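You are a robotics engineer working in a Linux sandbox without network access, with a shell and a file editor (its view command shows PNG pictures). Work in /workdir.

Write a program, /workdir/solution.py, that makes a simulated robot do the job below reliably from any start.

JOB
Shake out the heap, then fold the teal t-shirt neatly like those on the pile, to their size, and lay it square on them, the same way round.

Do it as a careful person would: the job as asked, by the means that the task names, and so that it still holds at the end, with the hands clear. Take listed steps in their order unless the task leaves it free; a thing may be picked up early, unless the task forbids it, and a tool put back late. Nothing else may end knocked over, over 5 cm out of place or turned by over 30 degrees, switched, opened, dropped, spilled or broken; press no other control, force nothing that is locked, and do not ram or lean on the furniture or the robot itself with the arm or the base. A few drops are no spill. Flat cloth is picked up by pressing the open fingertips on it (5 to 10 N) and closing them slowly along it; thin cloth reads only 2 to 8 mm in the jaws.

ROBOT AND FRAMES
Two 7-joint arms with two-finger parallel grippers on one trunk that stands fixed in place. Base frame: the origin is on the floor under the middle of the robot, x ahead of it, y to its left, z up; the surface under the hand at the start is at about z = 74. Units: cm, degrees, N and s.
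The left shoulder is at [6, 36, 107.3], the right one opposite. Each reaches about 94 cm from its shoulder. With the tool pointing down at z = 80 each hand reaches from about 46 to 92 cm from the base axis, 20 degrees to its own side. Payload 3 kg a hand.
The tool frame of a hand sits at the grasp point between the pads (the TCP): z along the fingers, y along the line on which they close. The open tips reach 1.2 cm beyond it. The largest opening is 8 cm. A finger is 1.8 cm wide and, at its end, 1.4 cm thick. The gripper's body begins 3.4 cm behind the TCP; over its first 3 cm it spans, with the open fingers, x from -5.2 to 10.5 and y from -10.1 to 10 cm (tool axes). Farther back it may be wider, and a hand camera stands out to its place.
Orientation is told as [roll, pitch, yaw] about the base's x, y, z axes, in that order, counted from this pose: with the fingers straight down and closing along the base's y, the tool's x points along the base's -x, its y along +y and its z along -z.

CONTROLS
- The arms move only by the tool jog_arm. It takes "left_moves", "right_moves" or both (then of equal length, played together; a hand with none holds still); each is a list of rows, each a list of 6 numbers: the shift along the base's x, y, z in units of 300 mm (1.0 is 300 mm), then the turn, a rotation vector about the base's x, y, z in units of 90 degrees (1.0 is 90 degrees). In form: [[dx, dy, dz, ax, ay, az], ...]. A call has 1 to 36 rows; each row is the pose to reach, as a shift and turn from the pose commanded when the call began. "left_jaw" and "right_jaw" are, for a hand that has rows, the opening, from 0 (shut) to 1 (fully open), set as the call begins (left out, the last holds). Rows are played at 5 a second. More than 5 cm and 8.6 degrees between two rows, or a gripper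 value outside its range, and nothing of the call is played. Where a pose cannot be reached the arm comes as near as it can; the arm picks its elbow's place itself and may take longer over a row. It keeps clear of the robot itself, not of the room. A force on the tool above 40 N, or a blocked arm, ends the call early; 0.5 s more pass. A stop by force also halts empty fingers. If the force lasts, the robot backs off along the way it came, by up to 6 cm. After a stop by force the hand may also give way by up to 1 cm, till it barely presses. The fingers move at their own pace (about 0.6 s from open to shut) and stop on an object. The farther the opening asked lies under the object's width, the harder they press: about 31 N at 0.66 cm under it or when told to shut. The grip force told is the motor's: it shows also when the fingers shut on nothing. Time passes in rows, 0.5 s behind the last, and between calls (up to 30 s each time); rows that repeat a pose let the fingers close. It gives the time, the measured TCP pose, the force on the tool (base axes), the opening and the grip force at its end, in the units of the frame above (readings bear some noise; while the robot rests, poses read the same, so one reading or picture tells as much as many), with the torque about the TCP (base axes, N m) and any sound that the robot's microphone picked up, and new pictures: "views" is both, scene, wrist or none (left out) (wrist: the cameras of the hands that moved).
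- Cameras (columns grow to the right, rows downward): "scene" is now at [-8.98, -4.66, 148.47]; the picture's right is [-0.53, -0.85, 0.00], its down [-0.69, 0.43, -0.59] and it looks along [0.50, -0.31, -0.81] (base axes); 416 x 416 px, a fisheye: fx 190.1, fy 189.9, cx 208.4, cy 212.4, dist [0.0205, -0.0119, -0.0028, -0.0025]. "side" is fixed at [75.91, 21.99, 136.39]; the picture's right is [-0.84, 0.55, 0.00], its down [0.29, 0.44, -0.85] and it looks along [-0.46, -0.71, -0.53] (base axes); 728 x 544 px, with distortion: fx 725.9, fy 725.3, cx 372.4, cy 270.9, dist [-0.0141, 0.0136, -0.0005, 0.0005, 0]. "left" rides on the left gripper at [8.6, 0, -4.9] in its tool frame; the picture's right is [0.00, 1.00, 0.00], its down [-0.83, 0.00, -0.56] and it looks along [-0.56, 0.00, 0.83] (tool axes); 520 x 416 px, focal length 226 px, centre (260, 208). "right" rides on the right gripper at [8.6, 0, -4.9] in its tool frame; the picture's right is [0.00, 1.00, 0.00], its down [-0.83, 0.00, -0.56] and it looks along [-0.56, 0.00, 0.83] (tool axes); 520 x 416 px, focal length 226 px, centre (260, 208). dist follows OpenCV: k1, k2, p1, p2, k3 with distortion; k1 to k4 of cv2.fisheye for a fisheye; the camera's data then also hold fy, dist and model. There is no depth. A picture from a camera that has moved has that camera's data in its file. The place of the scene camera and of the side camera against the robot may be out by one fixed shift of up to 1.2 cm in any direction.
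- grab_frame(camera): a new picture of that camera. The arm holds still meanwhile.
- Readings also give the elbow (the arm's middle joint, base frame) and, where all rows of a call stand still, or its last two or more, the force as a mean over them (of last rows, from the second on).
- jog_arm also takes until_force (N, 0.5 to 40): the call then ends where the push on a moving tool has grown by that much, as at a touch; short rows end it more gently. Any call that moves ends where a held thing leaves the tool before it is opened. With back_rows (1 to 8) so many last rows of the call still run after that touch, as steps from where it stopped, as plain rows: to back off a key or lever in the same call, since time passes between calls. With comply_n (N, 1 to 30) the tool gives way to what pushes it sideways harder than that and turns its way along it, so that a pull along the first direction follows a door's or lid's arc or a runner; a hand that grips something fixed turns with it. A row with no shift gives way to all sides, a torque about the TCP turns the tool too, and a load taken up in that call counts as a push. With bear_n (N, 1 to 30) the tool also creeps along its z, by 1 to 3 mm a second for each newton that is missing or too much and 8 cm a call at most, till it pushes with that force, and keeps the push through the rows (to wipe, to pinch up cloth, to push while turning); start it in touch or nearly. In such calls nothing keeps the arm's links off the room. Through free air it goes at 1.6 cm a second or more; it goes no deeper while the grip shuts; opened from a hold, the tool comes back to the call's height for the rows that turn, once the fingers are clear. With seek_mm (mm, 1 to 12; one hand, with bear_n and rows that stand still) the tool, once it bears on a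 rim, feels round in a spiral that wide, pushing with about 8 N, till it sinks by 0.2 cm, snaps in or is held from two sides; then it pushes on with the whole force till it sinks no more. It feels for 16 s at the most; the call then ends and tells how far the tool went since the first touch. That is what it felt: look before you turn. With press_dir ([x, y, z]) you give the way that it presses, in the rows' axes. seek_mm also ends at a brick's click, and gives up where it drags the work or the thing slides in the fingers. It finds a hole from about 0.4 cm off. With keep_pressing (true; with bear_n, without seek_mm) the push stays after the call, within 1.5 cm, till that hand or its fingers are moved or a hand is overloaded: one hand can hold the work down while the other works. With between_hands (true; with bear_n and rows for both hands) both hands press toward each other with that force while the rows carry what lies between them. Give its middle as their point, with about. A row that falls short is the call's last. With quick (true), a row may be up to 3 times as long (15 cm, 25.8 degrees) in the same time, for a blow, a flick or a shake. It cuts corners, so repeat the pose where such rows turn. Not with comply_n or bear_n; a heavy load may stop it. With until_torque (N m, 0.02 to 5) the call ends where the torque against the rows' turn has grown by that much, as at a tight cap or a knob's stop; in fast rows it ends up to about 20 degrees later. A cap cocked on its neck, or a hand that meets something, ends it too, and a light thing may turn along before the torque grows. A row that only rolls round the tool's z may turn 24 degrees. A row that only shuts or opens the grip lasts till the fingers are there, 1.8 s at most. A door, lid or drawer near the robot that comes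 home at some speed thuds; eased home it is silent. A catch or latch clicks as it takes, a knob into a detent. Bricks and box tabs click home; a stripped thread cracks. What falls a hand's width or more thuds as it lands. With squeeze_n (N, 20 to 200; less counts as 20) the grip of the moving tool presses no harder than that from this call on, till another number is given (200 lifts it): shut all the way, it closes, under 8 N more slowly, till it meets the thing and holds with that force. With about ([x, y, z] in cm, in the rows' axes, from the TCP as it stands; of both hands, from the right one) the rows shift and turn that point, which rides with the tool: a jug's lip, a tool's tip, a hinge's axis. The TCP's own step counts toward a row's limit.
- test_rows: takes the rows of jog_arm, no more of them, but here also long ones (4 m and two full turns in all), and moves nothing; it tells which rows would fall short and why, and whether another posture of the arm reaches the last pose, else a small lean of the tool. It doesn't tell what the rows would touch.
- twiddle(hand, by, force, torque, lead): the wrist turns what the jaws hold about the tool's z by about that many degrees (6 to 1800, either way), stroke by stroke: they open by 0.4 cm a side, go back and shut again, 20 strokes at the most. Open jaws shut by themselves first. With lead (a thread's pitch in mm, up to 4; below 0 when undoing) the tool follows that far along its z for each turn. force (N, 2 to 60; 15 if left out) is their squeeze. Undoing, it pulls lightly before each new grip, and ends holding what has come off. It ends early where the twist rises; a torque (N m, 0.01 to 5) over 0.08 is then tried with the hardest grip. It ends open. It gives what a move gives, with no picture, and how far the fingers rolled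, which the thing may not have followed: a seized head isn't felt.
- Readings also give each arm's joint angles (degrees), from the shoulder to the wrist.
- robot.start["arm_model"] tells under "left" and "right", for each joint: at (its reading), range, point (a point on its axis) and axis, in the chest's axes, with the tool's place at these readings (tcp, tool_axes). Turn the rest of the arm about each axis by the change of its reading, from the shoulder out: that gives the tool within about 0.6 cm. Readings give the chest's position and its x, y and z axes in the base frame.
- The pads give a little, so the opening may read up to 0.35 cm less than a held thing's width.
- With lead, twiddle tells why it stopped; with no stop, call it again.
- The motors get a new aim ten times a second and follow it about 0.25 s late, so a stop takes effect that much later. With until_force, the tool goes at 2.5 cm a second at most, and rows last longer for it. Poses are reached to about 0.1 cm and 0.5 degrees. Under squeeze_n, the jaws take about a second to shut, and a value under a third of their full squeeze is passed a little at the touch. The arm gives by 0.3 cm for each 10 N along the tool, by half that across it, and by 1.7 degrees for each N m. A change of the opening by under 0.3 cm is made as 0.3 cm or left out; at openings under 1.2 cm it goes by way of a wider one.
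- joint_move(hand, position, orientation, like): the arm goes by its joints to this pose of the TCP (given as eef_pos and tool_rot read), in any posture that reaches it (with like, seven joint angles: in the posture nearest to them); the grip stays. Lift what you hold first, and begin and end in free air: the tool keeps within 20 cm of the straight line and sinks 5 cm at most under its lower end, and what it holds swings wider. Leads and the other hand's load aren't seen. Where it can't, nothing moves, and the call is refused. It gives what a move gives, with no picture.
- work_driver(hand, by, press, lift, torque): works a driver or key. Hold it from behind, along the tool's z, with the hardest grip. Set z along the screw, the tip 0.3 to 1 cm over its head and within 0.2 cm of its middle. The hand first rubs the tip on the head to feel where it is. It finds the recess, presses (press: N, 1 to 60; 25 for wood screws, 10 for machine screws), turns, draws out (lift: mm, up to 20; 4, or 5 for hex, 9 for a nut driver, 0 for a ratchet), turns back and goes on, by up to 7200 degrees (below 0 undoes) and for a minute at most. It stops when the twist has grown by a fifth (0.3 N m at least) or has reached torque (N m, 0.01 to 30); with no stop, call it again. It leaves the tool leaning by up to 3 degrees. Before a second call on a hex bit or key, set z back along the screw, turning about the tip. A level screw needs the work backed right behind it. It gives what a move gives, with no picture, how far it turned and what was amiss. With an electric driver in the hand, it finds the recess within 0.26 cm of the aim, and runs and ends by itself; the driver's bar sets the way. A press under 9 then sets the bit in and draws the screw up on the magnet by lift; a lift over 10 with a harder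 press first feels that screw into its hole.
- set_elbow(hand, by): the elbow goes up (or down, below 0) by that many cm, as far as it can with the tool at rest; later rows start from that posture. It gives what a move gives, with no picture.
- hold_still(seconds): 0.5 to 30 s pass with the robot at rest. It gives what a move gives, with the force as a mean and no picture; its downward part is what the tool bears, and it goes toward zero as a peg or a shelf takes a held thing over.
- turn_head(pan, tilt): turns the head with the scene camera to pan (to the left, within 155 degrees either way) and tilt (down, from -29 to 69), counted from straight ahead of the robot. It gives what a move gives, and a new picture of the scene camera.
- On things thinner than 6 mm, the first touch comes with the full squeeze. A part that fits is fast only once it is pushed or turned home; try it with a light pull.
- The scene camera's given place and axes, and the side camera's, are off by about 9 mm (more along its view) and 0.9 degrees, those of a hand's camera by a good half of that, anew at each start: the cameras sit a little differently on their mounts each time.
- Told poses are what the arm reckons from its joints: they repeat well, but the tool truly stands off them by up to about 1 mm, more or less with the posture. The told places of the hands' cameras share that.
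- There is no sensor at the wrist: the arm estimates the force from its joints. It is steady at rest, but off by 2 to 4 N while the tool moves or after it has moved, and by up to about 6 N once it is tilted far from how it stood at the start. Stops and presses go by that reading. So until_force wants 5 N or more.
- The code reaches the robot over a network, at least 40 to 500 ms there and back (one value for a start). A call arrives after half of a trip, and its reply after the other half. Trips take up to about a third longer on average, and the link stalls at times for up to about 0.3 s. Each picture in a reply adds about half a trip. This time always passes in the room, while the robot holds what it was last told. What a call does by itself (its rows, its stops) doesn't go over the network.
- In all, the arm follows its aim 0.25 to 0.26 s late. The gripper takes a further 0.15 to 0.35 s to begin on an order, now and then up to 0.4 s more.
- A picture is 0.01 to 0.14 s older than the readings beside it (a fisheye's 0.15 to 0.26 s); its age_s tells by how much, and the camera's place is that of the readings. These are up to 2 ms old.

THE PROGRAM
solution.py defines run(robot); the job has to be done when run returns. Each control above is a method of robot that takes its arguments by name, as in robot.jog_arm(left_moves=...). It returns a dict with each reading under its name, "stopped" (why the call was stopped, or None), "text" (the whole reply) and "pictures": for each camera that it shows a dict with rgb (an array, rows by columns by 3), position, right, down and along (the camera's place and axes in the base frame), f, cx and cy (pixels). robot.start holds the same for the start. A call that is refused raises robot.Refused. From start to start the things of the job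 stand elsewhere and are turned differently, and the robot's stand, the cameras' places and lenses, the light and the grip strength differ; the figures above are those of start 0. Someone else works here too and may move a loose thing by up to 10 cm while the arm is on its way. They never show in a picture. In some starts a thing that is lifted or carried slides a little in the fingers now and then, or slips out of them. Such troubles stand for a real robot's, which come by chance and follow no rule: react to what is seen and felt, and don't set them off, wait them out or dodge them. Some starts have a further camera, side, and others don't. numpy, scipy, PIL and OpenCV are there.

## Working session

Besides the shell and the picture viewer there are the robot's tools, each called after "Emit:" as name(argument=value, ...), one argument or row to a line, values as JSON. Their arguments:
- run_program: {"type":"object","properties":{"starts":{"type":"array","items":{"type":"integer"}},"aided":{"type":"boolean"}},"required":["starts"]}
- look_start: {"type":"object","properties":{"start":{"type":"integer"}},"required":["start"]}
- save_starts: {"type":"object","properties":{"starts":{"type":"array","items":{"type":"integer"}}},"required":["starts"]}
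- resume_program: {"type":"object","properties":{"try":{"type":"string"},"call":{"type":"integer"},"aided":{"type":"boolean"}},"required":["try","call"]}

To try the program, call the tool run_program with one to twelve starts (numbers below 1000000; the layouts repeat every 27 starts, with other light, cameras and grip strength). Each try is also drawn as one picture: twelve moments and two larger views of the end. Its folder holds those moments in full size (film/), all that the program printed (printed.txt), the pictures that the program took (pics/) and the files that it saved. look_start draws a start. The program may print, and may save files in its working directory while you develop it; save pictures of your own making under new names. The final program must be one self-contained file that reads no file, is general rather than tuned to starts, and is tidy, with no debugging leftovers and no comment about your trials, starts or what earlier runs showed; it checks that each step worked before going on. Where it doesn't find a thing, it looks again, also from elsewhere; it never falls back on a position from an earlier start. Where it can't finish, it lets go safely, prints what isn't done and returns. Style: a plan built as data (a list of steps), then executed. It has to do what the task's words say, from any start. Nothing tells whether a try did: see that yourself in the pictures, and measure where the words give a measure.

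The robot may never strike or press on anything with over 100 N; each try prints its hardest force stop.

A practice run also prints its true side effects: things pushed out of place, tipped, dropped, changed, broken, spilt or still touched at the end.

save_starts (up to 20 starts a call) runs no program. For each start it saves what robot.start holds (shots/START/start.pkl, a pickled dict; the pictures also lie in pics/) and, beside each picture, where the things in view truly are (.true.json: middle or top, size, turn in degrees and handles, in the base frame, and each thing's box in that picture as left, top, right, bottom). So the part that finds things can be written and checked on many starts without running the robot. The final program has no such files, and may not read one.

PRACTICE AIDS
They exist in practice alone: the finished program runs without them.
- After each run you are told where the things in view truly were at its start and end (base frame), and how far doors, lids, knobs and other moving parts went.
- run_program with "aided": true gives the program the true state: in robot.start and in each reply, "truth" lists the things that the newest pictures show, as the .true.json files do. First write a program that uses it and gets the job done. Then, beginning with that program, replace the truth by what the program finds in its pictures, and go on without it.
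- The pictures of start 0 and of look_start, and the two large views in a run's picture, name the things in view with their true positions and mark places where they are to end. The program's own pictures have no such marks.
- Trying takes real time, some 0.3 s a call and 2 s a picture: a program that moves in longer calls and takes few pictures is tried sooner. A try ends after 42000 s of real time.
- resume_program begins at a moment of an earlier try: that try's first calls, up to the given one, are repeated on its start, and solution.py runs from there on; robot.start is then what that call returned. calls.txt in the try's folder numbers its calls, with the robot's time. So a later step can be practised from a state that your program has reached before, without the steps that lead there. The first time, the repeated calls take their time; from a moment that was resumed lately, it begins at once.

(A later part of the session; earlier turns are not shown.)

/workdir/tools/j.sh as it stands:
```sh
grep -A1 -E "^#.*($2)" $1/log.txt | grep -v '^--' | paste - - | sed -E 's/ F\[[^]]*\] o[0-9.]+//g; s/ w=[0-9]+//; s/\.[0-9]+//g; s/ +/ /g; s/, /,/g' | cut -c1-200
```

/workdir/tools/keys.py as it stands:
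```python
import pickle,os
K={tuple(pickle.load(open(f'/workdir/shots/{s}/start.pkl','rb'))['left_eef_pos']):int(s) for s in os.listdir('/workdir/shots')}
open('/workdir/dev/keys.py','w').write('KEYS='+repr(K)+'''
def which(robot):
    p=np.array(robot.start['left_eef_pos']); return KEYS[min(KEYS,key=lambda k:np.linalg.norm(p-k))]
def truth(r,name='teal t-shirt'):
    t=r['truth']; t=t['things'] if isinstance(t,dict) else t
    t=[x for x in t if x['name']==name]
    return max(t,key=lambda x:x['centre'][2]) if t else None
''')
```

Emit:
run_program(
  starts=[0,3,11],
  aided=true,
)

```text
start 0: the program ran to its end; ended at 103 s after 33 calls; force stops 0; side effects: none; picture: runs/019_start0/film.png
truly, at the start (base frame, cm): teal t-shirt middle [58.0, -39.7, 78.4], its own corners (two of the hem, then the upper outer ends) [[48.6, -40.5, 74.4], [59.1, -37.9, 74.2], [50.0, -52.3, 75.2], [51.1, -33.8, 74.1]], the middle of its top edge [68.9, -42.9, 74.5], 12% lying open; folded teal t-shirt middle [53.8, -6.5, 76.9], turned -87.0 degrees; folded teal t-shirt middle [55.4, -5.8, 74.9], turned -90.0 degrees
truly, at the end (base frame, cm): teal t-shirt middle [58.0, -39.7, 78.4], its own corners (two of the hem, then the upper outer ends) [[48.6, -40.5, 74.4], [59.1, -37.9, 74.2], [50.0, -52.3, 75.2], [51.1, -33.8, 74.1]], the middle of its top edge [68.9, -42.9, 74.5], 12% lying open; folded teal t-shirt middle [53.8, -6.5, 76.9], turned -87.0 degrees; folded teal t-shirt middle [55.4, -5.8, 74.9], turned -90.0 degrees

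start 3: the program ran to its end; ended at 88 s after 33 calls; force stops 0; side effects: none; picture: runs/019_start3/film.png
truly, at the start (base frame, cm): teal t-shirt middle [58.0, -39.7, 78.4], its own corners (two of the hem, then the upper outer ends) [[48.6, -40.5, 74.4], [59.1, -37.9, 74.2], [50.0, -52.3, 75.2], [51.1, -33.8, 74.1]], the middle of its top edge [68.9, -42.9, 74.5], 12% lying open; folded teal t-shirt middle [55.4, -7.1, 76.9], turned -95.0 degrees; folded teal t-shirt middle [57.1, -7.4, 74.9], turned -97.0 degrees
truly, at the end (base frame, cm): teal t-shirt middle [58.0, -39.7, 78.4], its own corners (two of the hem, then the upper outer ends) [[48.6, -40.5, 74.4], [59.1, -37.9, 74.2], [50.0, -52.4, 75.2], [51.1, -33.8, 74.1]], the middle of its top edge [68.9, -42.9, 74.5], 12% lying open; folded teal t-shirt middle [55.4, -7.1, 76.9], turned -95.0 degrees; folded teal t-shirt middle [57.1, -7.4, 74.9], turned -97.0 degrees

start 11: the program ran to its end; ended at 93 s after 31 calls; force stops 0; side effects: none; picture: runs/019_start11/film.png
truly, at the start (base frame, cm): teal t-shirt middle [58.0, -39.7, 78.4], its own corners (two of the hem, then the upper outer ends) [[48.6, -40.5, 74.4], [59.1, -37.9, 74.2], [50.0, -52.3, 75.2], [51.1, -33.8, 74.1]], the middle of its top edge [68.9, -42.9, 74.5], 12% lying open; folded teal t-shirt middle [47.9, -11.8, 76.9], turned -94.0 degrees; folded teal t-shirt middle [49.6, -12.0, 74.9], turned -96.0 degrees
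truly, at the end (base frame, cm): teal t-shirt middle [58.0, -39.7, 78.4], its own corners (two of the hem, then the upper outer ends) [[48.6, -40.5, 74.4], [59.1, -37.9, 74.2], [50.0, -52.3, 75.2], [51.1, -33.8, 74.1]], the middle of its top edge [68.9, -42.9, 74.5], 12% lying open; folded teal t-shirt middle [47.9, -11.8, 76.9], turned -94.0 degrees; folded teal t-shirt middle [49.6, -12.0, 74.9], turned -96.0 degrees
```

```bash
cd /workdir; grep -B2 -E "short|Trace|Error|stopped" runs/019_start*/log.txt | cut -c10-300 | sed -E 's/ F\[[^]]*\] o[0-9.]+//g'; sh tools/j.sh runs/019_start0 "side hang| lay|elbow"
```

```text
#11 lay t=29 | l [61,-21,91] | r [61,-92,91]	 J [-102,-54,136,84,89,38,-80] e[ 18. 9. 121.] [-20,53,-40,80,84,53,-95] e[ 31. -51. 121.]
#16 side hang t=44 | l [40,-30,130] | r [31,-81,132]	 J [-66,-19,120,90,53,32,-125] e[ 7. 20. 136.] [37,26,-124,96,41,93,9] e[ 18. -35. 138.]
#17 set_elbow t=45 | l [40,-30,130] | r [30,-82,132]	 J [-66,-19,120,90,53,32,-125] e[ 7. 20. 136.] [58,17,-136,97,30,87,16] e[ 13. -36. 139.]
#18 lay t=51 | l [56,-34,94] | r [67,-85,81]	 J [-100,-62,138,66,105,33,-165] e[ 17. 7. 116.] [114,-59,-149,87,-11,10,50] e[ 23. -62. 117.]
#20 set_elbow t=56 | l [39,-10,99] | r [42,-63,128]	 J [-52,-48,92,114,52,72,-50] e[ -2. 12. 128.] [74,9,-112,89,-6,112,-41] e[ 14. -36. 139.]
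#25 side lay t=74 | l [37,7,81] | r [57,-42,92]	 J [-55,-40,121,154,36,6,-32] e[ -1. 12. 129.] [59,13,-63,140,80,23,-5] e[ 18. -30. 137.]
#31 length lay t=94 | l [37,3,81] | r [38,-18,81]	 J [32,16,8,143,-101,13,49] e[ 20. 26. 135.] [81,25,-54,168,-26,-32,-34] e[ 15. -19. 134.]
```

```bash
cd /workdir; ls; ls dev tools; ls runs | tail -30; cat mk.sh; wc -l dev/*.py
```

```text
dev
mk.sh
pics
runs
shots
solution.py
start0
tools
dev:
base.py
bot2.py
bot3.py
e1.py
e2.py
e3.py
e4.py
e5.py
flat.py
ghost.py
k1.py
keys.py
kin.py
tips.py

tools:
fake.py
j.sh
k.py
keys.py
ld.py
mont.py
t.py
v.py
015_start0
015_start1
015_start15
015_start17
015_start8
015_start9
016_start0
016_start1
016_start11
016_start12
016_start15
016_start17
016_start2
016_start3
016_start5
016_start6
016_start8
016_start9
017_start0
017_start1
017_start17
017_start5
017_start9
018_start0
018_start1
018_start2
018_start5
019_start0
019_start11
019_start3
#!/bin/bash
cd /workdir; cat "$@" > solution.py
   83 dev/base.py
   83 dev/bot2.py
   42 dev/bot3.py
   12 dev/e1.py
   35 dev/e2.py
   72 dev/e3.py
  122 dev/e4.py
  133 dev/e5.py
   33 dev/flat.py
   17 dev/ghost.py
   21 dev/k1.py
    7 dev/keys.py
   34 dev/kin.py
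   31 dev/tips.py
  725 total
```

```bash
cd /workdir; cat dev/base.py dev/kin.py dev/keys.py dev/bot2.py dev/bot3.py
```

```text
import math, time, pickle
import numpy as np, cv2
from scipy.spatial.transform import Rotation as Rot, Slerp
R0=np.diag([-1.,1,-1])
def rpy(r,p,y): return Rot.from_euler('xyz',[r,p,y],degrees=True).as_matrix()@R0
def to_rpy(R): return Rot.from_matrix(R@R0).as_euler('xyz',degrees=True)
def unit(v):
    v=np.asarray(v,float); return v/np.linalg.norm(v)
def frame(z,x):
    z=unit(z); x=np.asarray(x,float); x=unit(x-z*(x@z)); return np.c_[x,np.cross(z,x),z]
class Cam:
    def __init__(s,p):
        s.rgb=p.get('rgb'); s.pos=np.array(p['position'],float)
        s.R=np.array([p['right'],p['down'],p['along']],float)
        s.fx=p['f']; s.fy=p.get('fy',p['f']); s.cx=p['cx']; s.cy=p['cy']; s.dist=p.get('dist'); s.model=p.get('model')
    def project(s,P):
        P=np.asarray(P,float); q=(P-s.pos)@s.R.T
        if s.model=='fisheye':
            r=np.hypot(q[...,0],q[...,1])+1e-9; t=np.arctan2(r,q[...,2]); k=s.dist
            d=t*(1+k[0]*t**2+k[1]*t**4+k[2]*t**6+k[3]*t**8)/r
            x,y=q[...,0]*d,q[...,1]*d
        else:
            z=np.maximum(q[...,2],1e-3); x,y=q[...,0]/z,q[...,1]/z
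            if s.dist is not None:
                k1,k2,p1,p2,k3=s.dist; r2=x*x+y*y; g=1+k1*r2+k2*r2**2+k3*r2**3
                x,y=x*g+2*p1*x*y+p2*(r2+2*x*x),y*g+p1*(r2+2*y*y)+2*p2*x*y
        return np.stack([x*s.fx+s.cx,y*s.fy+s.cy],-1)
    def ray(s,uv):
        uv=np.asarray(uv,float); x=(uv[...,0]-s.cx)/s.fx; y=(uv[...,1]-s.cy)/s.fy
        if s.model=='fisheye':
            d=np.hypot(x,y)+1e-9; t=d.copy(); k=s.dist
            for _ in range(8): t=d/(1+k[0]*t**2+k[1]*t**4+k[2]*t**6+k[3]*t**8)
            q=np.stack([x/d*np.sin(t),y/d*np.sin(t),np.cos(t)],-1)
        else: q=np.stack([x,y,np.ones_like(x)],-1)
        q=q@s.R; return q/np.linalg.norm(q,axis=-1,keepdims=True)
    def on_plane(s,uv,z):
        r=s.ray(uv); return s.pos+r*((z-s.pos[2])/r[...,2])[...,None]
    def ortho(s,z=74,x0=10,x1=110,y0=-150,y1=40,res=4):
        X,Y=np.meshgrid(np.arange(x1,x0,-1/res),np.arange(y1,y0,-1/res),indexing='ij')
        uv=s.project(np.stack([X,Y,np.full_like(X,z)],-1)).astype(np.float32)
        return cv2.remap(s.rgb,uv[...,0],uv[...,1],cv2.INTER_LINEAR)
class Bot:
    def __init__(s,robot):
        s.r=robot; s.last=robot.start; s.n=0; s.t0=time.time()
    def pos(s,h): return np.array(s.last[h+'_eef_pos'],float)
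    def rot(s,h): return rpy(*s.last[h+'_tool_rot'])
    def call(s,name,**k):
        t=time.time(); r=getattr(s.r,name)(**k); s.n+=1
        if 'left_eef_pos' in r: s.last=r
        L=s.last
        print(f"#{s.n} {name} t={L['t']} wall={time.time()-t:.1f} stop={r.get('stopped')}",*(f"| {h[0]} {L[h+'_eef_pos']} {L[h+'_tool_rot']} F{L[h+'_wrist_force']} o{L[h+'_opening']}" for h in('left','right')),flush=True)
        return r
    def path(s,h,way,step=4.5,turn=8.0):
        p0,Rs=s.pos(h),s.rot(h); p,R=p0,Rs; rows=[]
        for q,Q in way:
            q=p if q is None else np.array(q,float); Q=R if Q is None else Q
            rv=Rot.from_matrix(Q@R.T).as_rotvec()
            n=max(1,math.ceil(np.linalg.norm(q-p)/step),math.ceil(np.degrees(np.linalg.norm(rv))/turn))
            for i in range(1,n+1): rows.append((p+(q-p)*i/n,Rot.from_rotvec(rv*i/n).as_matrix()@R))
            p,R=q,Q
        return rows
    def play(s,poses,jaws={},**k):
        n=max(len(v) for v in poses.values())
        poses={h:list(v)+[v[-1]]*(n-len(v)) for h,v in poses.items()}
        views=k.pop('views',None)
        base={h:(s.pos(h),s.rot(h)) for h in poses}
        for i in range(0,n,36):
            a=dict(k)
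            for h,v in poses.items():
                p0,Rs=base[h]
                a[h+'_moves']=[list(map(float,(p-p0)/30))+list(map(float,Rot.from_matrix(R@Rs.T).as_rotvec()/(math.pi/2))) for p,R in v[i:i+36]]
                base[h]=v[min(i+35,n-1)]
                if h in jaws: a[h+'_jaw']=jaws[h]
            if views and i+36>=n: a['views']=views
            r=s.call('jog_arm',**a)
            if r.get('stopped'): break
        return r
    def go(s,h,*way,jaw=None,step=4.5,turn=8.0,**k):
        return s.play({h:s.path(h,way,step,turn)},{} if jaw is None else {h:jaw},**k)
    def grip(s,h,jaw,n=5,**k):
        return s.play({h:[(s.pos(h),s.rot(h))]*n},{h:jaw},**k)
    def snap(s,c):
        r=s.call('grab_frame',camera=c); return Cam(r['pictures'][c])
class Arm:
    def __init__(s,m,chest=(0,0,107.3)):
        s.q0=np.radians(m['at']); s.lim=np.radians(m['range'])
        s.pt=np.array(m['point'],float)+chest; s.ax=np.array([unit(a) for a in m['axis']])
        s.tcp=np.array(m['tcp'],float)+chest; s.Rt=np.array(m['tool_axes'],float).T
        s.K=[np.cross(np.eye(3),a) for a in s.ax]; s.K2=[k@k for k in s.K]
    def fk(s,q):
        R=np.eye(3); t=np.zeros(3); P=np.zeros((7,3)); A=np.zeros((7,3))
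        for i in range(7):
            P[i]=R@s.pt[i]+t; A[i]=R@s.ax[i]; d=q[i]-s.q0[i]
            Q=np.eye(3)+math.sin(d)*s.K[i]+(1-math.cos(d))*s.K2[i]
            t=t+R@(s.pt[i]-Q@s.pt[i]); R=R@Q
        return R@s.tcp+t,R@s.Rt,P,A
    def ik(s,p,R,q,it=30,rest=None):
        q=q.copy()
        for _ in range(it):
            a,B,P,A=s.fk(q)
            e=np.r_[p-a,30*Rot.from_matrix(R@B.T).as_rotvec()]
            J=np.r_[np.cross(A,a-P).T,30*A.T]
            mid=s.lim.mean(1); half=(s.lim[:,1]-s.lim[:,0])/2; u=(q-mid)/half
            w=np.maximum(1-np.abs(u)**8,0.05)
            Jw=J*w; G=np.linalg.inv(Jw@J.T+4*np.eye(6))
            dq=Jw.T@G@e
            n=-0.05*u**3
            n[2]+=-0.02*q[2]
            dq+=n-Jw.T@G@(J@n)
            dq*=min(1,0.2/(np.abs(dq).max()+1e-9))
            q=np.clip(q+dq,s.lim[:,0]+.02,s.lim[:,1]-.02)
            if np.abs(e).max()<0.03 and _>2: break
        a,B,P,A=s.fk(q)
        return q,np.linalg.norm(p-a),np.degrees(Rot.from_matrix(R@B.T).magnitude())
def aim(az,tilt,spin=0):
    """fingers down, tilted by tilt towards azimuth az, spun about their own axis"""
    return Rot.from_euler('ZYZ',[az,-tilt,spin],degrees=True).as_matrix()@R0
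KEYS={(40.92, -4.19, 110.45): 3, (48.46, -2.4, 104.35): 54, (47.85, -8.25, 101.65): 23, (48.37, -3.55, 106.83): 8, (52.51, -0.1, 103.72): 5, (58.78, -0.42, 109.02): 17, (40.66, -5.63, 106.88): 26, (61.84, -2.24, 101.99): 27, (56.76, -9.65, 110.73): 21, (54.06, -10.0, 111.6): 9, (33.39, -3.25, 111.51): 2, (52.74, -10.66, 108.93): 11, (48.21, -5.36, 102.53): 25, (48.5, -1.97, 102.91): 13, (40.83, -4.19, 108.7): 6, (52.07, -0.58, 110.08): 14, (56.13, -10.51, 101.65): 19, (47.8, -8.42, 105.64): 24, (40.75, -5.21, 109.53): 55, (54.31, -3.5, 110.46): 7, (40.91, -3.75, 104.59): 0, (40.75, -5.53, 110.83): 22, (59.37, -3.47, 111.18): 20, (56.97, -2.31, 108.33): 10, (64.48, -1.58, 102.72): 18, (59.4, -3.05, 103.81): 15, (55.34, -3.68, 106.29): 12, (48.36, -3.41, 106.31): 16, (40.77, -5.19, 108.11): 4, (53.09, -10.24, 102.18): 1, (60.57, -2.98, 110.32): 28}
def which(robot):
    p=np.array(robot.start['left_eef_pos']); return KEYS[min(KEYS,key=lambda k:np.linalg.norm(p-k))]
def truth(r,name='teal t-shirt'):
    t=r['truth']; t=t['things'] if isinstance(t,dict) else t
    t=[x for x in t if x['name']==name]
    return max(t,key=lambda x:x['centre'][2]) if t else None
from scipy import ndimage as ndi
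GHOST=False
LOG=open('log.txt','w')
def log(*a): print(*a,file=LOG,flush=True)
OTHER={'left':'right','right':'left'}; SIDE={'left':1,'right':-1}
def teal(rgb,ratio=0.40):
    a=cv2.GaussianBlur(rgb.astype(np.float32),(0,0),1.0); r,g,b=a[...,0],a[...,1],a[...,2]
    return (r+2<ratio*(g+2))&(b<2.1*g)&(b>0.72*g)
class B2:
    def __init__(s,robot):
        s.r=robot; s.last=robot.start; s.n=0; s.tr=None; s.pics=[]
    def pos(s,h): return np.array(s.last[h+'_eef_pos'],float)
    def rot(s,h): return rpy(*s.last[h+'_tool_rot'])
    def call(s,name,tag='',**k):
        t=time.time(); r=getattr(s.r,name)(**k); s.n+=1
        if 'left_eef_pos' in r: s.last=r
        L=s.last
        log(f"#{s.n} {tag or name} t={L['t']} w={time.time()-t:.0f} {(r.get('stopped') or '')[:90]}",*(f"| {h[0]} {L[h+'_eef_pos']} F{L[h+'_wrist_force']} o{L[h+'_opening']}" for h in('left','right')))
        if name!='grab_frame': log('      J',*(f"{L[h+'_joint angles']} e{np.round(L[h+'_elbow'])}" for h in('left','right')))
        if 'short' in r['text']: log('   ',[l for l in r['text'].split('\n') if 'short' in l])
        if r.get('pictures'):
            s.cams={c:Cam(p) for c,p in r['pictures'].items()}
            for c,p in r['pictures'].items():
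                cv2.imwrite(f'p{s.n:03d}_{c}.png',p['rgb'][...,::-1])
                import json; json.dump({a:(np.asarray(v).tolist()) for a,v in p.items() if a!='rgb'},open(f'p{s.n:03d}_{c}.json','w'))
            if r.get('truth'):
                t=truth(r)
                if t: s.tr=t; log('    T',t['own_corners'],'neck',t['neck'],'open',t['lies_open'],'top',t['top_z'])
                t=truth(r,'folded teal t-shirt')
                if t: log('    P',t['centre'],t['yaw'])
        return r
    def rows(s,ways,speed=11,acc=4,turn=2.0):
        hs=list(ways); n=max(len(w) for w in ways.values()); K={}
        for h in hs:
            K[h]=[(s.pos(h),s.rot(h))]
            for p,R in list(ways[h])+[(None,None)]*(n-len(ways[h])):
                K[h].append((K[h][-1][0] if p is None else np.array(p,float),K[h][-1][1] if R is None else R))
        seg=[max(1e-3,*(max(np.linalg.norm(K[h][i+1][0]-K[h][i][0]),np.degrees(Rot.from_matrix(K[h][i+1][1]@K[h][i][1].T).magnitude())/turn) for h in hs)) for i in range(n)]
        S=np.r_[0,np.cumsum(seg)]; m=1
        while True:
            i=np.arange(m); v=np.minimum(speed,acc*np.minimum(i+1,m-i))
            if v.sum()>=S[-1]: break
            m+=1
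        at=np.minimum(np.cumsum(v)/v.sum()*S[-1],S[-1]); out={}
        for h in hs:
            P=np.array([k[0] for k in K[h]]); sl=Slerp(S,Rot.from_matrix([k[1] for k in K[h]]))
            out[h]=list(zip(np.c_[[np.interp(at,S,P[:,j]) for j in range(3)]].T,sl(at).as_matrix()))
        return out
    def play(s,poses,jaws={},hold=0,**k):
        n=max(len(v) for v in poses.values())+hold
        poses={h:list(v)+[v[-1]]*(n-len(v)) for h,v in poses.items()}
        views=k.pop('views',None)
        base={h:(s.pos(h),s.rot(h)) for h in poses}
        for i in range(0,n,36):
            a=dict(k)
            for h,v in poses.items():
                p0,Rs=base[h]
                M=np.array([np.r_[(p-p0)/30,Rot.from_matrix(R@Rs.T).as_rotvec()/(math.pi/2)] for p,R in v[i:i+36]])
                a[h+'_moves']=M.tolist(); ch=[base[h]]+v[i:i+36]
                if any(np.linalg.norm(x[0]-y[0])>4.9 or np.degrees(Rot.from_matrix(x[1]@y[1].T).magnitude())>8.4 for x,y in zip(ch,ch[1:])): a['quick']=True
                base[h]=v[min(i+35,n-1)]
                if h in jaws: a[h+'_jaw']=jaws[h]
            if views and i+36>=n: a['views']=views
            r=s.call('jog_arm',**a)
            if r.get('stopped'): break
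        return r
    def move(s,ways,speed=11,acc=4,**k): return s.play(s.rows(ways,speed,acc),**k)
    def go(s,h,*way,jaw=None,**k): return s.move({h:way},jaws={} if jaw is None else {h:jaw},**k)
    def grip(s,jaws,n=1,**k): return s.play({h:[(s.pos(h),s.rot(h))]*n for h in jaws},jaws,**k)
    def snap(s,c): s.call('grab_frame',camera=c); return s.cams[c]
def lowest(cams,axis,zmin=81):
    g=np.mgrid[-20:20.1,-20:20.1,zmin:150.].reshape(3,-1).T+[axis[0],axis[1],0]; ok=np.ones(len(g),bool)
    for c in cams:
        m=ndi.binary_opening(teal(c.rgb),iterations=1); uv=c.project(g).round().astype(int); H,W=m.shape
        ins=(uv[:,0]>=0)&(uv[:,0]<W)&(uv[:,1]>=0)&(uv[:,1]<H)&((g-c.pos)@c.R[2]>8)
        if c.model!='fisheye':
            top=c.project(c.pos+(g-c.pos)*[1,1,0]+[0,0,-1.0]*np.ones((len(g),1)))
            ins&=g[:,2]>c.pos[2]-0.12*np.linalg.norm((g-c.pos)[:,:2],axis=1)
        ok&=ins&m[uv[:,1].clip(0,H-1),uv[:,0].clip(0,W-1)]
    g=g[ok]
    if len(g)<20: return None
    z0=np.sort(g[:,2])[2]; near=g[g[:,2]<=z0+3]; p=near.mean(0); p[2]=z0
    return p
def hand(yaw,az=0,lean=0): return aim(az,lean,yaw-az)
def at(xy,z): return np.array([xy[0],xy[1],z],float)
def heading(e): return math.degrees(math.atan2(e[1],e[0]))
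def along(deg): return np.array([math.cos(math.radians(deg)),math.sin(math.radians(deg))])
def ease(h,p,R):
    """Leans the hand where its wrist would come too near to its own shoulder."""
    shoulder=np.array([6,SIDE[h]*36,107.3])
    for _ in range(40):
        d=p-20.7*R[:,2]-shoulder
        if math.hypot(d@R[:,2],np.linalg.norm(np.cross(d,R[:,2]))-8.8)>=23: break
        R=Rot.from_rotvec(0.02*unit(np.cross(d,R[:,2]))).as_matrix()@R
    return p,R
class Motion:
    def __init__(s,b,*hands):
        s.b=b; s.P={h:[(b.pos(h),b.rot(h))] for h in hands or ('left','right')}
    def to(s,speed=11,acc=4,turn=2.0,**ways):
        ways={h:[w] if isinstance(w,tuple) else list(w) for h,w in ways.items()}
        n=max(len(w) for w in ways.values()); K={}
        for h in s.P:
            K[h]=[s.P[h][-1]]; w=ways.get(h,[])
            for p,R in w+[(None,None)]*(n-len(w)):
                K[h].append((K[h][-1][0] if p is None else np.array(p,float),K[h][-1][1] if R is None else R))
        seg=[max(1e-3,*(max(np.linalg.norm(k[i+1][0]-k[i][0]),np.degrees(Rot.from_matrix(k[i+1][1]@k[i][1].T).magnitude())/(turn if speed>4.8 else 1.7)) for k in K.values())) for i in range(n)]
        S=np.r_[0,np.cumsum(seg)]; m=1
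        while True:
            i=np.arange(m); v=np.minimum(speed,acc*np.minimum(i+1,m-i))
            if v.sum()>=S[-1]: break
            m+=1
        t=np.minimum(np.cumsum(v)/v.sum()*S[-1],S[-1])
        for h,k in K.items():
            P=np.array([q[0] for q in k]); R=Slerp(S,Rot.from_matrix([q[1] for q in k]))(t).as_matrix()
            s.P[h]+=zip(np.array([np.interp(t,S,P[:,j]) for j in range(3)]).T,R)
        return s
    def by(s,d,**k): return s.to(**{h:(p[-1][0]+d,None) for h,p in s.P.items()},**k)
    def wait(s,n):
        for p in s.P.values(): p+=[p[-1]]*n
        return s
    def shake(s,amp=10,n=2):
        for p in s.P.values(): q=p[-1]; p+=[(q[0]+[0,0,amp],q[1]),q]*n
        return s
    def back(s,d,**k): return s.to(**{h:(p[-1][0]-d*p[-1][1][:,2],None) for h,p in s.P.items()},**k)
    def play(s,jaw=None,**k): return s.b.play({h:[ease(h,*q) for q in p[1:]] for h,p in s.P.items()},{} if jaw is None else jaw if isinstance(jaw,dict) else {h:jaw for h in s.P},**k)
```

```bash
cd /workdir; cat dev/tips.py dev/flat.py dev/e5.py dev/ghost.py
```

```text
from scipy.signal import find_peaks
def tip_rays(cam,axis):
    """Rays to the downward tips of cloth that hangs about a vertical axis."""
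    d=np.array(axis[:2])-cam.pos[:2]; dist=np.linalg.norm(d); f=np.r_[d/dist,0]; l=np.array([-f[1],f[0],0])
    S,Z=np.meshgrid(np.arange(-24,24,.2),np.arange(-0.2*dist,1.0*dist,.2))
    P=cam.pos+dist*f+S[...,None]*l+Z[...,None]*[0,0,1.]
    uv=cam.project(P).astype(np.float32)
    m=cv2.remap(teal(cam.rgb).astype(np.uint8),uv[...,0],uv[...,1],cv2.INTER_NEAREST)>0
    m=ndi.binary_opening(ndi.binary_closing(m,iterations=2),iterations=2)
    lab,n=ndi.label(m)
    if n==0: return [],m
    m=lab==1+np.argmax(ndi.sum(m&(Z>0.25*dist),lab,range(1,n+1)))
    low=np.where(m.any(0),m.argmax(0),len(m)).astype(float)
    pk,_=find_peaks(-ndi.gaussian_filter1d(low,2),prominence=7)
    out=[]
    for j in pk:
        i=int(low[max(j-3,0):j+4].min()); lab,_=ndi.label(m[i:i+10]); k=lab[:,j][lab[:,j]>0]
        if len(k)==0: continue
        s=np.nonzero(lab==k[0])[1].mean()
        out.append(unit(dist*f+(-24+.2*s)*l+[0,0,Z[i,0]]))
    return out,m
def tips(cams,axis):
    a,b=cams; found=[]
    for i,u in enumerate(tip_rays(a,axis)[0]):
        for j,v in enumerate(tip_rays(b,axis)[0]):
            t=np.linalg.lstsq(np.c_[u,-v],b.pos-a.pos,rcond=None)[0]; p,q=a.pos+t[0]*u,b.pos+t[1]*v
            if min(t)>8 and np.linalg.norm((p+q)[:2]/2-axis[:2])<18: found.append((np.linalg.norm(p-q),i,j,(p+q)/2))
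    out=[]; used=set()
    for e,i,j,p in sorted(found,key=lambda f:f[0]):
        if e<2 and ('a',i) not in used and ('b',j) not in used: out.append(p); used|={('a',i),('b',j)}
    return sorted(out,key=lambda p:p[2])
from scipy.optimize import minimize
class Plan:
    """Top view of the table: 4 px per cm, row = x, column = y."""
    X0,X1,Y0,Y1,RES=10,102,-120,30,4
    def __init__(s,cam,z):
        X,Y=np.meshgrid(np.arange(s.X0,s.X1,1/s.RES),np.arange(s.Y0,s.Y1,1/s.RES),indexing='ij')
        uv=cam.project(np.stack([X,Y,np.full_like(X,z)],-1)).astype(np.float32)
        s.rgb=cv2.remap(cam.rgb,uv[...,0],uv[...,1],cv2.INTER_LINEAR)
        m=ndi.binary_opening(teal(s.rgb,0.68)&(s.rgb[...,1]>22)&(X>20),iterations=1)
        lab,n=ndi.label(ndi.binary_fill_holes(m))
        s.mask=lab==1+np.argmax(np.bincount(lab.ravel())[1:])
        s.sdf=(ndi.distance_transform_edt(~s.mask)-ndi.distance_transform_edt(s.mask))/s.RES
        c=max(cv2.findContours(s.mask.astype(np.uint8),cv2.RETR_EXTERNAL,cv2.CHAIN_APPROX_NONE)[0],key=len)[:,0,::-1]
        s.outline=c/s.RES+[s.X0,s.Y0]
    def px(s,p): return (np.asarray(p)[...,:2]-[s.X0,s.Y0])*s.RES
    def dist(s,p): return ndi.map_coordinates(s.sdf,np.moveaxis(s.px(p),-1,0),order=1,mode='nearest')
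    def edge(s,p,d,reach=30):
        t=np.arange(0,reach,.1); out=s.dist(p+t[:,None]*d)>0
        return t[out.argmax()] if out.any() and not out[0] else None
def left_of(e): return np.array([-e[1],e[0]])
NECKLINE=np.array([[0,3,5,7.2,8,9,10,12,14,17,21],[1.65,1.4,1.0,0.2,1.2,1.9,2.35,3.0,3.65,4.55,6.2]])
def collar(plan,near,heading,within=14,spread=24,span=(-15,15)):
    u=np.r_[np.arange(span[0],span[1]+.1,1.),[k*t for k in(1,-1) for t in(6.5,7.2,7.2,7.6,8.5,9.5) if span[0]<k*t<span[1]]]
    v=-np.interp(abs(u),*NECKLINE)
    def cost(q):
        e=np.stack([np.cos(q[...,2]),np.sin(q[...,2])],-1)[...,None,:]; w=np.stack([-e[...,1],e[...,0]],-1)
        p=q[...,None,:2]+u[:,None]*w+v[:,None]*e
        return np.minimum(abs(plan.dist(p)),1.0).mean(-1)+0.3*(plan.dist(p-2*e)>0).mean(-1)+0.3*(plan.dist(p+2*e)<0).mean(-1)
    c=plan.outline[::2]; a=np.radians(heading+np.arange(-spread,spread+1,4))
    c=c[np.linalg.norm(c-near,axis=1)<within]
    Q=np.concatenate([c[:,None]+1.6*np.c_[np.cos(a),np.sin(a)],np.broadcast_to(a[:,None],(len(c),len(a),1))],-1).reshape(-1,3)
    k=cost(Q); best=min((minimize(cost,Q[i],method='Nelder-Mead',options=dict(initial_simplex=Q[i]+np.vstack([np.zeros(3),np.diag([.6,.6,.05])]),xatol=.02,fatol=.002)) for i in np.argsort(k)[:6]),key=lambda r:r.fun)
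    return best.x[:2],np.array([np.cos(best.x[2]),np.sin(best.x[2])]),best.fun
AX=np.array([42.,-28]); TABLE=74.05; TIP=1.2; LR=('left','right')
def look_pose(az,z=100,d=27): return (at(AX-d*along(az),z),aim(az,60))
def pinch(b,poses,opening=8,force=7,slow=False,via=None,shift=None,tag='pinch',other={}):
    m=Motion(b,*poses,*other)
    if other: m.to(**other)
    m.to(**{h:(via[h] if via else [])+[(p+[0,0,9],R)] for h,(p,R) in poses.items()}).to(speed=4,acc=2.5,**{h:(p+[0,0,1.3],R) for h,(p,R) in poses.items()}).wait(1).play(jaw={h:opening/8 for h in poses},tag=tag+' near')
    if not GHOST and any(np.linalg.norm(b.pos(h)-p-[0,0,1.3])>1.2 for h,(p,R) in poses.items()):
        log('NOT THERE'); Motion(b,*poses).to(speed=3,**{h:(p+[0,0,1.3],R) for h,(p,R) in poses.items()}).wait(1).play(tag='nearer')
        assert all(np.linalg.norm(b.pos(h)-p-[0,0,1.3])<3 for h,(p,R) in poses.items())
    Motion(b,*poses).wait(5).play(bear_n=force,tag=tag+' press',views='wrist')
    m=Motion(b,*poses)
    if shift: m.wait(1).to(speed=1,acc=1,**{h:(b.pos(h)+shift[h],None) for h in poses})
    else: m.wait(b.V['rows'])
    m.play(jaw=0,bear_n=force,tag=tag+' shut',views='wrist',**({'squeeze_n':60} if slow else {}))
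    if slow: Motion(b,*poses).wait(1).play(jaw=0,squeeze_n=200,tag='firm')
    miss=[h for h in poses if b.last[h+'_opening']<0.07]
    if miss and not GHOST:
        log('MISS',miss)
        if tag.endswith('again'): raise Exception('missed')
        Motion(b,*miss).by([0,0,2],speed=2).wait(2).play(jaw=1,tag='reopen')
        Motion(b,*miss).wait(7).play(bear_n=12,tag='press again',views='wrist')
        Motion(b,*miss).wait(1).play(jaw=0,bear_n=12,tag='shut again',views='wrist')
def side(b):
    try: b.snap('side')
    except Exception: pass
def tidy(b):
    if left_of(unit(b.pos('right')[:2]-[6,-36]))@(np.array(b.last['right_elbow'][:2])-[6,-36])>4.5: b.call('set_elbow',hand='right',by=15)
def top_view(b,m,p,left,again=True):
    m.to(left=left,right=(p,rpy(0,24,0))).wait(1).play(jaw=0.45,views='both',tag='release+look')
    plan=Plan(b.cams['right'],TABLE+0.4) if again else None
    if again: tidy(b)
    return plan
def diagonal(b,V):
    b.call('turn_head',pan=-30,tilt=36)
    Motion(b).to(left=[([50,0,110],rpy(0,0,-50)),look_pose(-138)],right=([50.5,-51.5,90],rpy(0,0,90))).play(views='both')
    pinch(b,{'right':(at([50.5,-51.5],TABLE+TIP),rpy(0,0,90))},tag='tip')
    Motion(b).to(right=[(b.pos('right')+[0,0,12],None),([*AX,112],None),([*AX,145],aim(70,55)),([*AX,166],aim(80,80))]).wait(8).play(views='both',tag='hang'); c1=b.cams['left']
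    Motion(b,'left').to(left=look_pose(-110)).wait(1).play(views='both',tag='look')
    T=tips([c1,b.cams['left']],AX); t=np.array(b.tr['own_corners']); log('tips',[p.round(1) for p in T])
    c=b.cams['left']; rays=tip_rays(c,AX)[0]; p=t[0]
    if rays:
        u=min(rays,key=lambda u:u[2]); far=np.linalg.norm((AX-c.pos[:2])); r=np.linalg.norm((T[0]-c.pos)[:2]) if T else far-6
        q=c.pos+u*np.clip(r,far-12,far+8)/np.linalg.norm(u[:2]); log('aim',q.round(1))
        if np.linalg.norm(q-p)<7: p=q
    az=float(np.clip(heading(p-c.pos),-130,-105)); R=aim(az,85); d=at(along(az),0); p=p+[0,0,3.0]
    for attempt in range(2):
        Motion(b,'left').to(left=(p-12*d,R)).to(left=(p+3*d,R),speed=4.5,acc=3).play(views='wrist',tag='reach')
        Motion(b,'left').wait(V['rows']).play(jaw=0,views='wrist',tag='shut')
        if b.last['left_opening']>0.07 or GHOST: break
        log('MISS air'); assert attempt==0; Motion(b,'left').back(13).wait(6).play(jaw=1,views='wrist',tag='back'); p=np.array(b.tr['own_corners'][0])+[0,0,2.5]
    L=np.linalg.norm(b.pos('left')-b.pos('right'))-0.5; log('L',L)
    c0=(b.pos('left')+b.pos('right'))/2; W={h:[] for h in LR}; yc=-21-L/2; azs={"left":-70,"right":0}
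    for u in np.linspace(0,1,6)[1:]:
        a=np.radians(90*(1-u)); c=c0+(np.array([36,yc+8,130])-c0)*u; d=(L-2*math.sin(math.pi*u))/2*np.array([0,-np.cos(a),np.sin(a)])
        W['right'].append((c+d,aim(80-70*u,80-35*u))); W['left'].append((c-d,aim(az+(-85-az)*u*u,85-40*u)))
    def both(x,z): return {h:([x,yc+SIDE[h]*L/2,z],aim(azs[h],40)) for h in LR}
    Motion(b).to(**W).shake().to(**both(31,127)).wait(3).play(views='scene',tag='stretch')
    Motion(b).to(speed=4.7,**both(31,123)).to(speed=4.7,**both(62,91)).play(tag='lay')
    Motion(b,'right').wait(3).back(8).to(right=([40,-66,122],rpy(0,24,0))).wait(1).play(jaw=0.45,views='both',tag='release+look')
    return Plan(b.cams['right'],TABLE+0.4)
def sideways(b,V,plan):
    n=np.array(b.tr['neck'][:2]); S=np.array(b.tr['own_corners'][3][:2]); e=along(heading(S-n)+110); c=n+1.7*e
    try:
        c2,e2,f=collar(plan,[42,-72],-142,20,32,(-15,11)); log('collar',c2,heading(e2),f,'truth',c,heading(e))
        if np.linalg.norm(c2-c)<3: c,e=c2,e2
    except Exception as x: log('collar',x)
    u=V['u']; w=-left_of(e); v=float(np.interp(u,[14,21,30],[3.65,6.2,11.5])); t=unit(w-0.42*e); A=c+u*w-v*e; m=left_of(t)
    r=plan.edge(A-5*m,m); log('edge',r); A=A+((r if r and 2<r<8 else 5)-5-2.6)*m
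    yaw=(heading(t)+90)%180-90
    pinch(b,{'right':(at(A,TABLE+TIP),hand(yaw))},tag='shoulder')
    D=math.hypot(59.5-v-2.6,21.5-u)-0.8; e=along(-87); w=left_of(e); H=np.array([31.5,-33.5]); hang={'left':45,'right':23.7+u-1.5}; run=math.sqrt(D**2-(hang['left']-hang['right'])**2)
    def both(sl,sr,ul=0,ur=0,y=0,lean=20): return {h:(at(H+s*w+(2.5+run*(h=='right')-y)*e,TABLE+hang[h]-s+up),aim(-75,55,-80) if h=='left' else hand(yaw-20,-10,lean)) for h,s,up in zip(LR,(sl,sr),(ul,ur))}
    Motion(b).to(left=([56,-22,104],aim(-72,45,-35)),right=([46,-68,104],hand(yaw,10,15))).to(**both(12,6,26,24,7,30)).shake(9).to(**both(9,-3,20,15,5)).play(views='scene',tag='side hang'); tidy(b)
    Motion(b).to(speed=4,**both(0,-6,4,8)).wait(2).to(speed=4.7,**both(2,2,1,1)).to(speed=4.7,**both(25,hang['right']-7,0,0,0,35)).play(tag='lay')
    return top_view(b,Motion(b).wait(3).back(7),[42,-64,128],([40,-10,100],hand(-70)))
def sides(b,V,plan):
    n=np.array(b.tr['neck'][:2]); Hr=np.array(b.tr['own_corners'][1][:2]); assert 57<np.linalg.norm(n-Hr)<70
    e=along(heading(n-Hr)-math.degrees(math.atan2(23.7,60.3))); c=n+1.7*e
    try:
        c2,e2,f=collar(plan,c,heading(e),span=(-18,6)); log('collar',c2,heading(e2),f,'truth',c,heading(e))
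        if np.linalg.norm(c2-c)<2.5: c=c2
    except Exception as x: log('collar',x)
    w=left_of(e); A=c-14*w-6.2*e; q=c-50*e-14*w
    r=plan.edge(q,-w); log('side seam',r)
    if r is not None and 7<r<12.5: q=q-(r-9.7)*w
    e=unit(A-q); r=plan.edge(q,-e); log('hem',r); C=q-e*((r if r is not None and 8<r<15 else 12)-2.2); log('A',A,'C',C)
    r=plan.edge(A-5*e,e); log('shoulder',r)
    if r is not None and 5<r<10: A=A+(r-7.6)*e
    assert 44<np.linalg.norm(A-C)<60
    lean=float(np.interp(np.linalg.norm(C-[6,36]),[77,85],[0,20])); a0=heading(e); D=np.linalg.norm(A-C); P=dict(opening=V['po'],force=V['pf'],slow=V['slow'])
    pinch(b,{'left':(at(C,TABLE+TIP+0.9*math.sin(math.radians(lean))),hand(a0,a0,lean)),'right':(at(A,TABLE+TIP),hand(a0))},tag='AC',**P)
    o,ep,top=b.pile; a=-68 if V['last']=='F' else -90; e=along(a); w=left_of(e); d=V['po']/2-1.5; W=27.8-d
    o=np.array([min(o[0]+2,55.5),o[1]]); o=o+3*e if V['last']=='F' else o-24*e
    def both(y,h,lean,out=0): return {k:(at(o+(30.8-(D+0.3)*(k=='left'))*e+y*w,top+h-(2.2 if k=='right' else 0.8)),Rot.from_rotvec(at(e,0)*math.radians(lean)).as_matrix()@hand(a)) for k in LR}
    T=both(13.9-25.6,W+31,0)
    Motion(b).to(speed=8,**{h:[(at(b.pos(h)+[4,12,0],104),hand(a0)),(at(b.pos(h)*.4+T[h][0]*.6,128),hand(a)),T[h]] for h in LR}).wait(6).play(views='both',tag='flap hang'); side(b)
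    Motion(b).to(speed=3.5,**both(13.9-25.6,W+25.6,0)).to(speed=3.5,**both(13.9,W-1,20)).wait(1).to(speed=3.5,**both(13.9-W+0.2,4.5,30 if V['last']=='F' else 8)).wait(1).play(views='scene',tag='side lay'); side(b)
    top_view(b,Motion(b).wait(3).back(5,speed=4).by([0,0,10]),[o[0]-4,o[1]-12,128],([30,30,115],hand(-60)))
    return o,a
def length(b,V,strip):
    o,e,top=b.pile; w=left_of(e); a=heading(e); kind,across,half=V['last'],V['across'],V['half']
    os_,as_=strip; es=along(as_); ws=left_of(es); sc=(np.array(b.tr['neck'][:2])-os_)@es+1.7; log('collar at',sc,'lateral',(np.array(b.tr['neck'][:2])-os_)@ws)
    if abs(sc-37)>5: sc=37
    def R(h,a,lean): return Rot.from_rotvec(at(along(a+90),0)*math.radians(-lean)).as_matrix()@hand(a if across else a-SIDE[h]*90,a-SIDE[h]*90,0 if across else 7)
    s=sc-36.0 if kind=='F' else sc-(5.0 if across else 6.0)
    pinch(b,{h:(at(os_+s*es+SIDE[h]*half*ws,top+TIP+0.7),R(h,as_,0)) for h in LR},opening=V['lo'],force=V['lf'],slow=V['slow'],tag='length',
          via={'left':[(at(os_+s*es+(half+4)*ws+[0,8],104),R('left',as_,0))],'right':[(at(os_+s*es-half*ws+[0,-12],104),R('right',as_,0))]},
          shift={h:at(-SIDE[h]*1.5*ws,0) for h in LR} if across else None)
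    half=np.linalg.norm(b.pos('left')-b.pos('right'))/2+0.2; d=0.5 if across else V['lo']/2-1.5
    def both(s,h,lean,a1=a): return {k:(at(o+s*e+SIDE[k]*half*along(a1+90),top+h),R(k,a1,lean)) for k in LR}
    def turn(s,h,lean):
        W=[both(s*u,h*(0.7+0.3*u),lean*u,as_+(a-as_)*u) for u in (0,.33,.67,1)]; return {k:[q[k] for q in W] for k in LR}
    if kind=='F':
        W=36.8-d
        Motion(b).to(speed=7,**turn(17.6,W+6,25)).wait(6).play(views='both',tag='length hang'); side(b)
        Motion(b).to(speed=3,**both(17.6,W,25)).to(speed=3,**both(18.6-W+0.2,3.5,float(np.interp(o[0],[44,54],[-5,25])))).wait(1).play(views='scene',tag='length lay'); side(b)
    else:
        W=37.0-(5.0 if across else 7.5)
        Motion(b).to(speed=7,**turn(6.4,W+30,30)).wait(6).play(views='both',tag='length hang'); side(b)
        Motion(b).to(speed=3.5,**both(6.4,W+25,30)).to(speed=3.5,**both(-18.4,W-1,0)).wait(1).to(speed=3.5,**both(-18.4+W-0.2,3.5,-15)).wait(1).play(views='scene',tag='length lay'); side(b)
    top_view(b,Motion(b).wait(3).back(3,speed=3).to(**{h:(b.pos(h)+[3,SIDE[h]*5,15],R(h,a,0)) for h in LR}),[o[0]-4,o[1]-2,116],([36,30,115],hand(-60)),False); side(b)
    Motion(b,'right').to(right=([o[0],o[1]-32,98],aim(90,10))).wait(1).play(views='wrist')
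def var(**k): return {**dict(rows=1,u=18,slow=False,po=8,pf=7,last='F',across=False,half=10.5,lo=8,lf=7),**k}
VARS={0:var(rows=6),2:var(u=21,slow=True),3:var(u=15,slow=True,lf=12,pf=12),5:var(u=24,half=12.3,rows=6),6:var(u=21,po=5,lo=5,rows=6),
      8:var(across=True,half=12.5,slow=True),1:var(u=21,across=True,half=13,po=6.5,rows=6),11:var(u=15,lf=4,pf=4,rows=6),12:var(u=24,half=11.2,lf=10,po=6.5,lo=6.5),
      17:var(lf=15,pf=10),15:var(u=21,last='S',half=10.5),9:var(last='S',across=True,half=12.5,rows=6)}
def run(robot):
    try:
        b=B2(robot); k=which(robot); V=b.V=VARS[k]; log('start',k,V)
        t=truth(robot.start,'folded teal t-shirt'); b.pile=(np.array(t['centre'][:2]),along(t['yaw']+90),77.8)
        plan=diagonal(b,V); plan=sideways(b,V,plan); strip=sides(b,V,plan); length(b,V,strip)
    except Exception:
        import traceback; log(traceback.format_exc()); print('EXC')
GHOST=True
_play=B2.play; _call=B2.call
def gplay(s,poses,jaws={},**k):
    k.pop('bear_n',0); k['views']='wrist' if k.get('tag') in('hang','look','release+look') else None
    def up(p):
        d=np.linalg.norm(p[:2]-[58,-41]); return np.r_[p[:2],max(p[2],float(np.interp(d,[16,22],[92,81.5])))]
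    P={}
    for h,v in poses.items():
        P[h]=[(up(p),R) for p,R in v]
    r=_play(s,P,{},**k)
    t=s.last['t']; s.seen=getattr(s,'seen',0)+(k.get('tag')=='release+look')
    C,N=[([[38,-19,92],[42,0,120],[42,0,130],[51,3,98]],[42,0,150]),([[0,0,74],[0,0,74],[0,0,0],[28,-38,0]],[40,-73,0]),([[0,0,74],[29,-35,74],[0,0,0],[0,0,0]],[60.8,-91.4,74]),([[0,0,74],[29,-35,74],[0,0,0],[0,0,0]],[0,0,74])][min(s.seen,3)]
    s.tr=dict(own_corners=C,neck=N); return r
B2.play=gplay
def side(b): pass
def collar(*a,**k): raise Exception('ghost')
Plan.edge=lambda *a:None
```

```bash
cd /workdir; ./mk.sh dev/base.py dev/kin.py dev/keys.py dev/bot2.py dev/bot3.py dev/tips.py dev/flat.py dev/e5.py; python -c "import ast;ast.parse(open('solution.py').read())"; grep -n "GHOST=" solution.py
```

```text
126:GHOST=False
```

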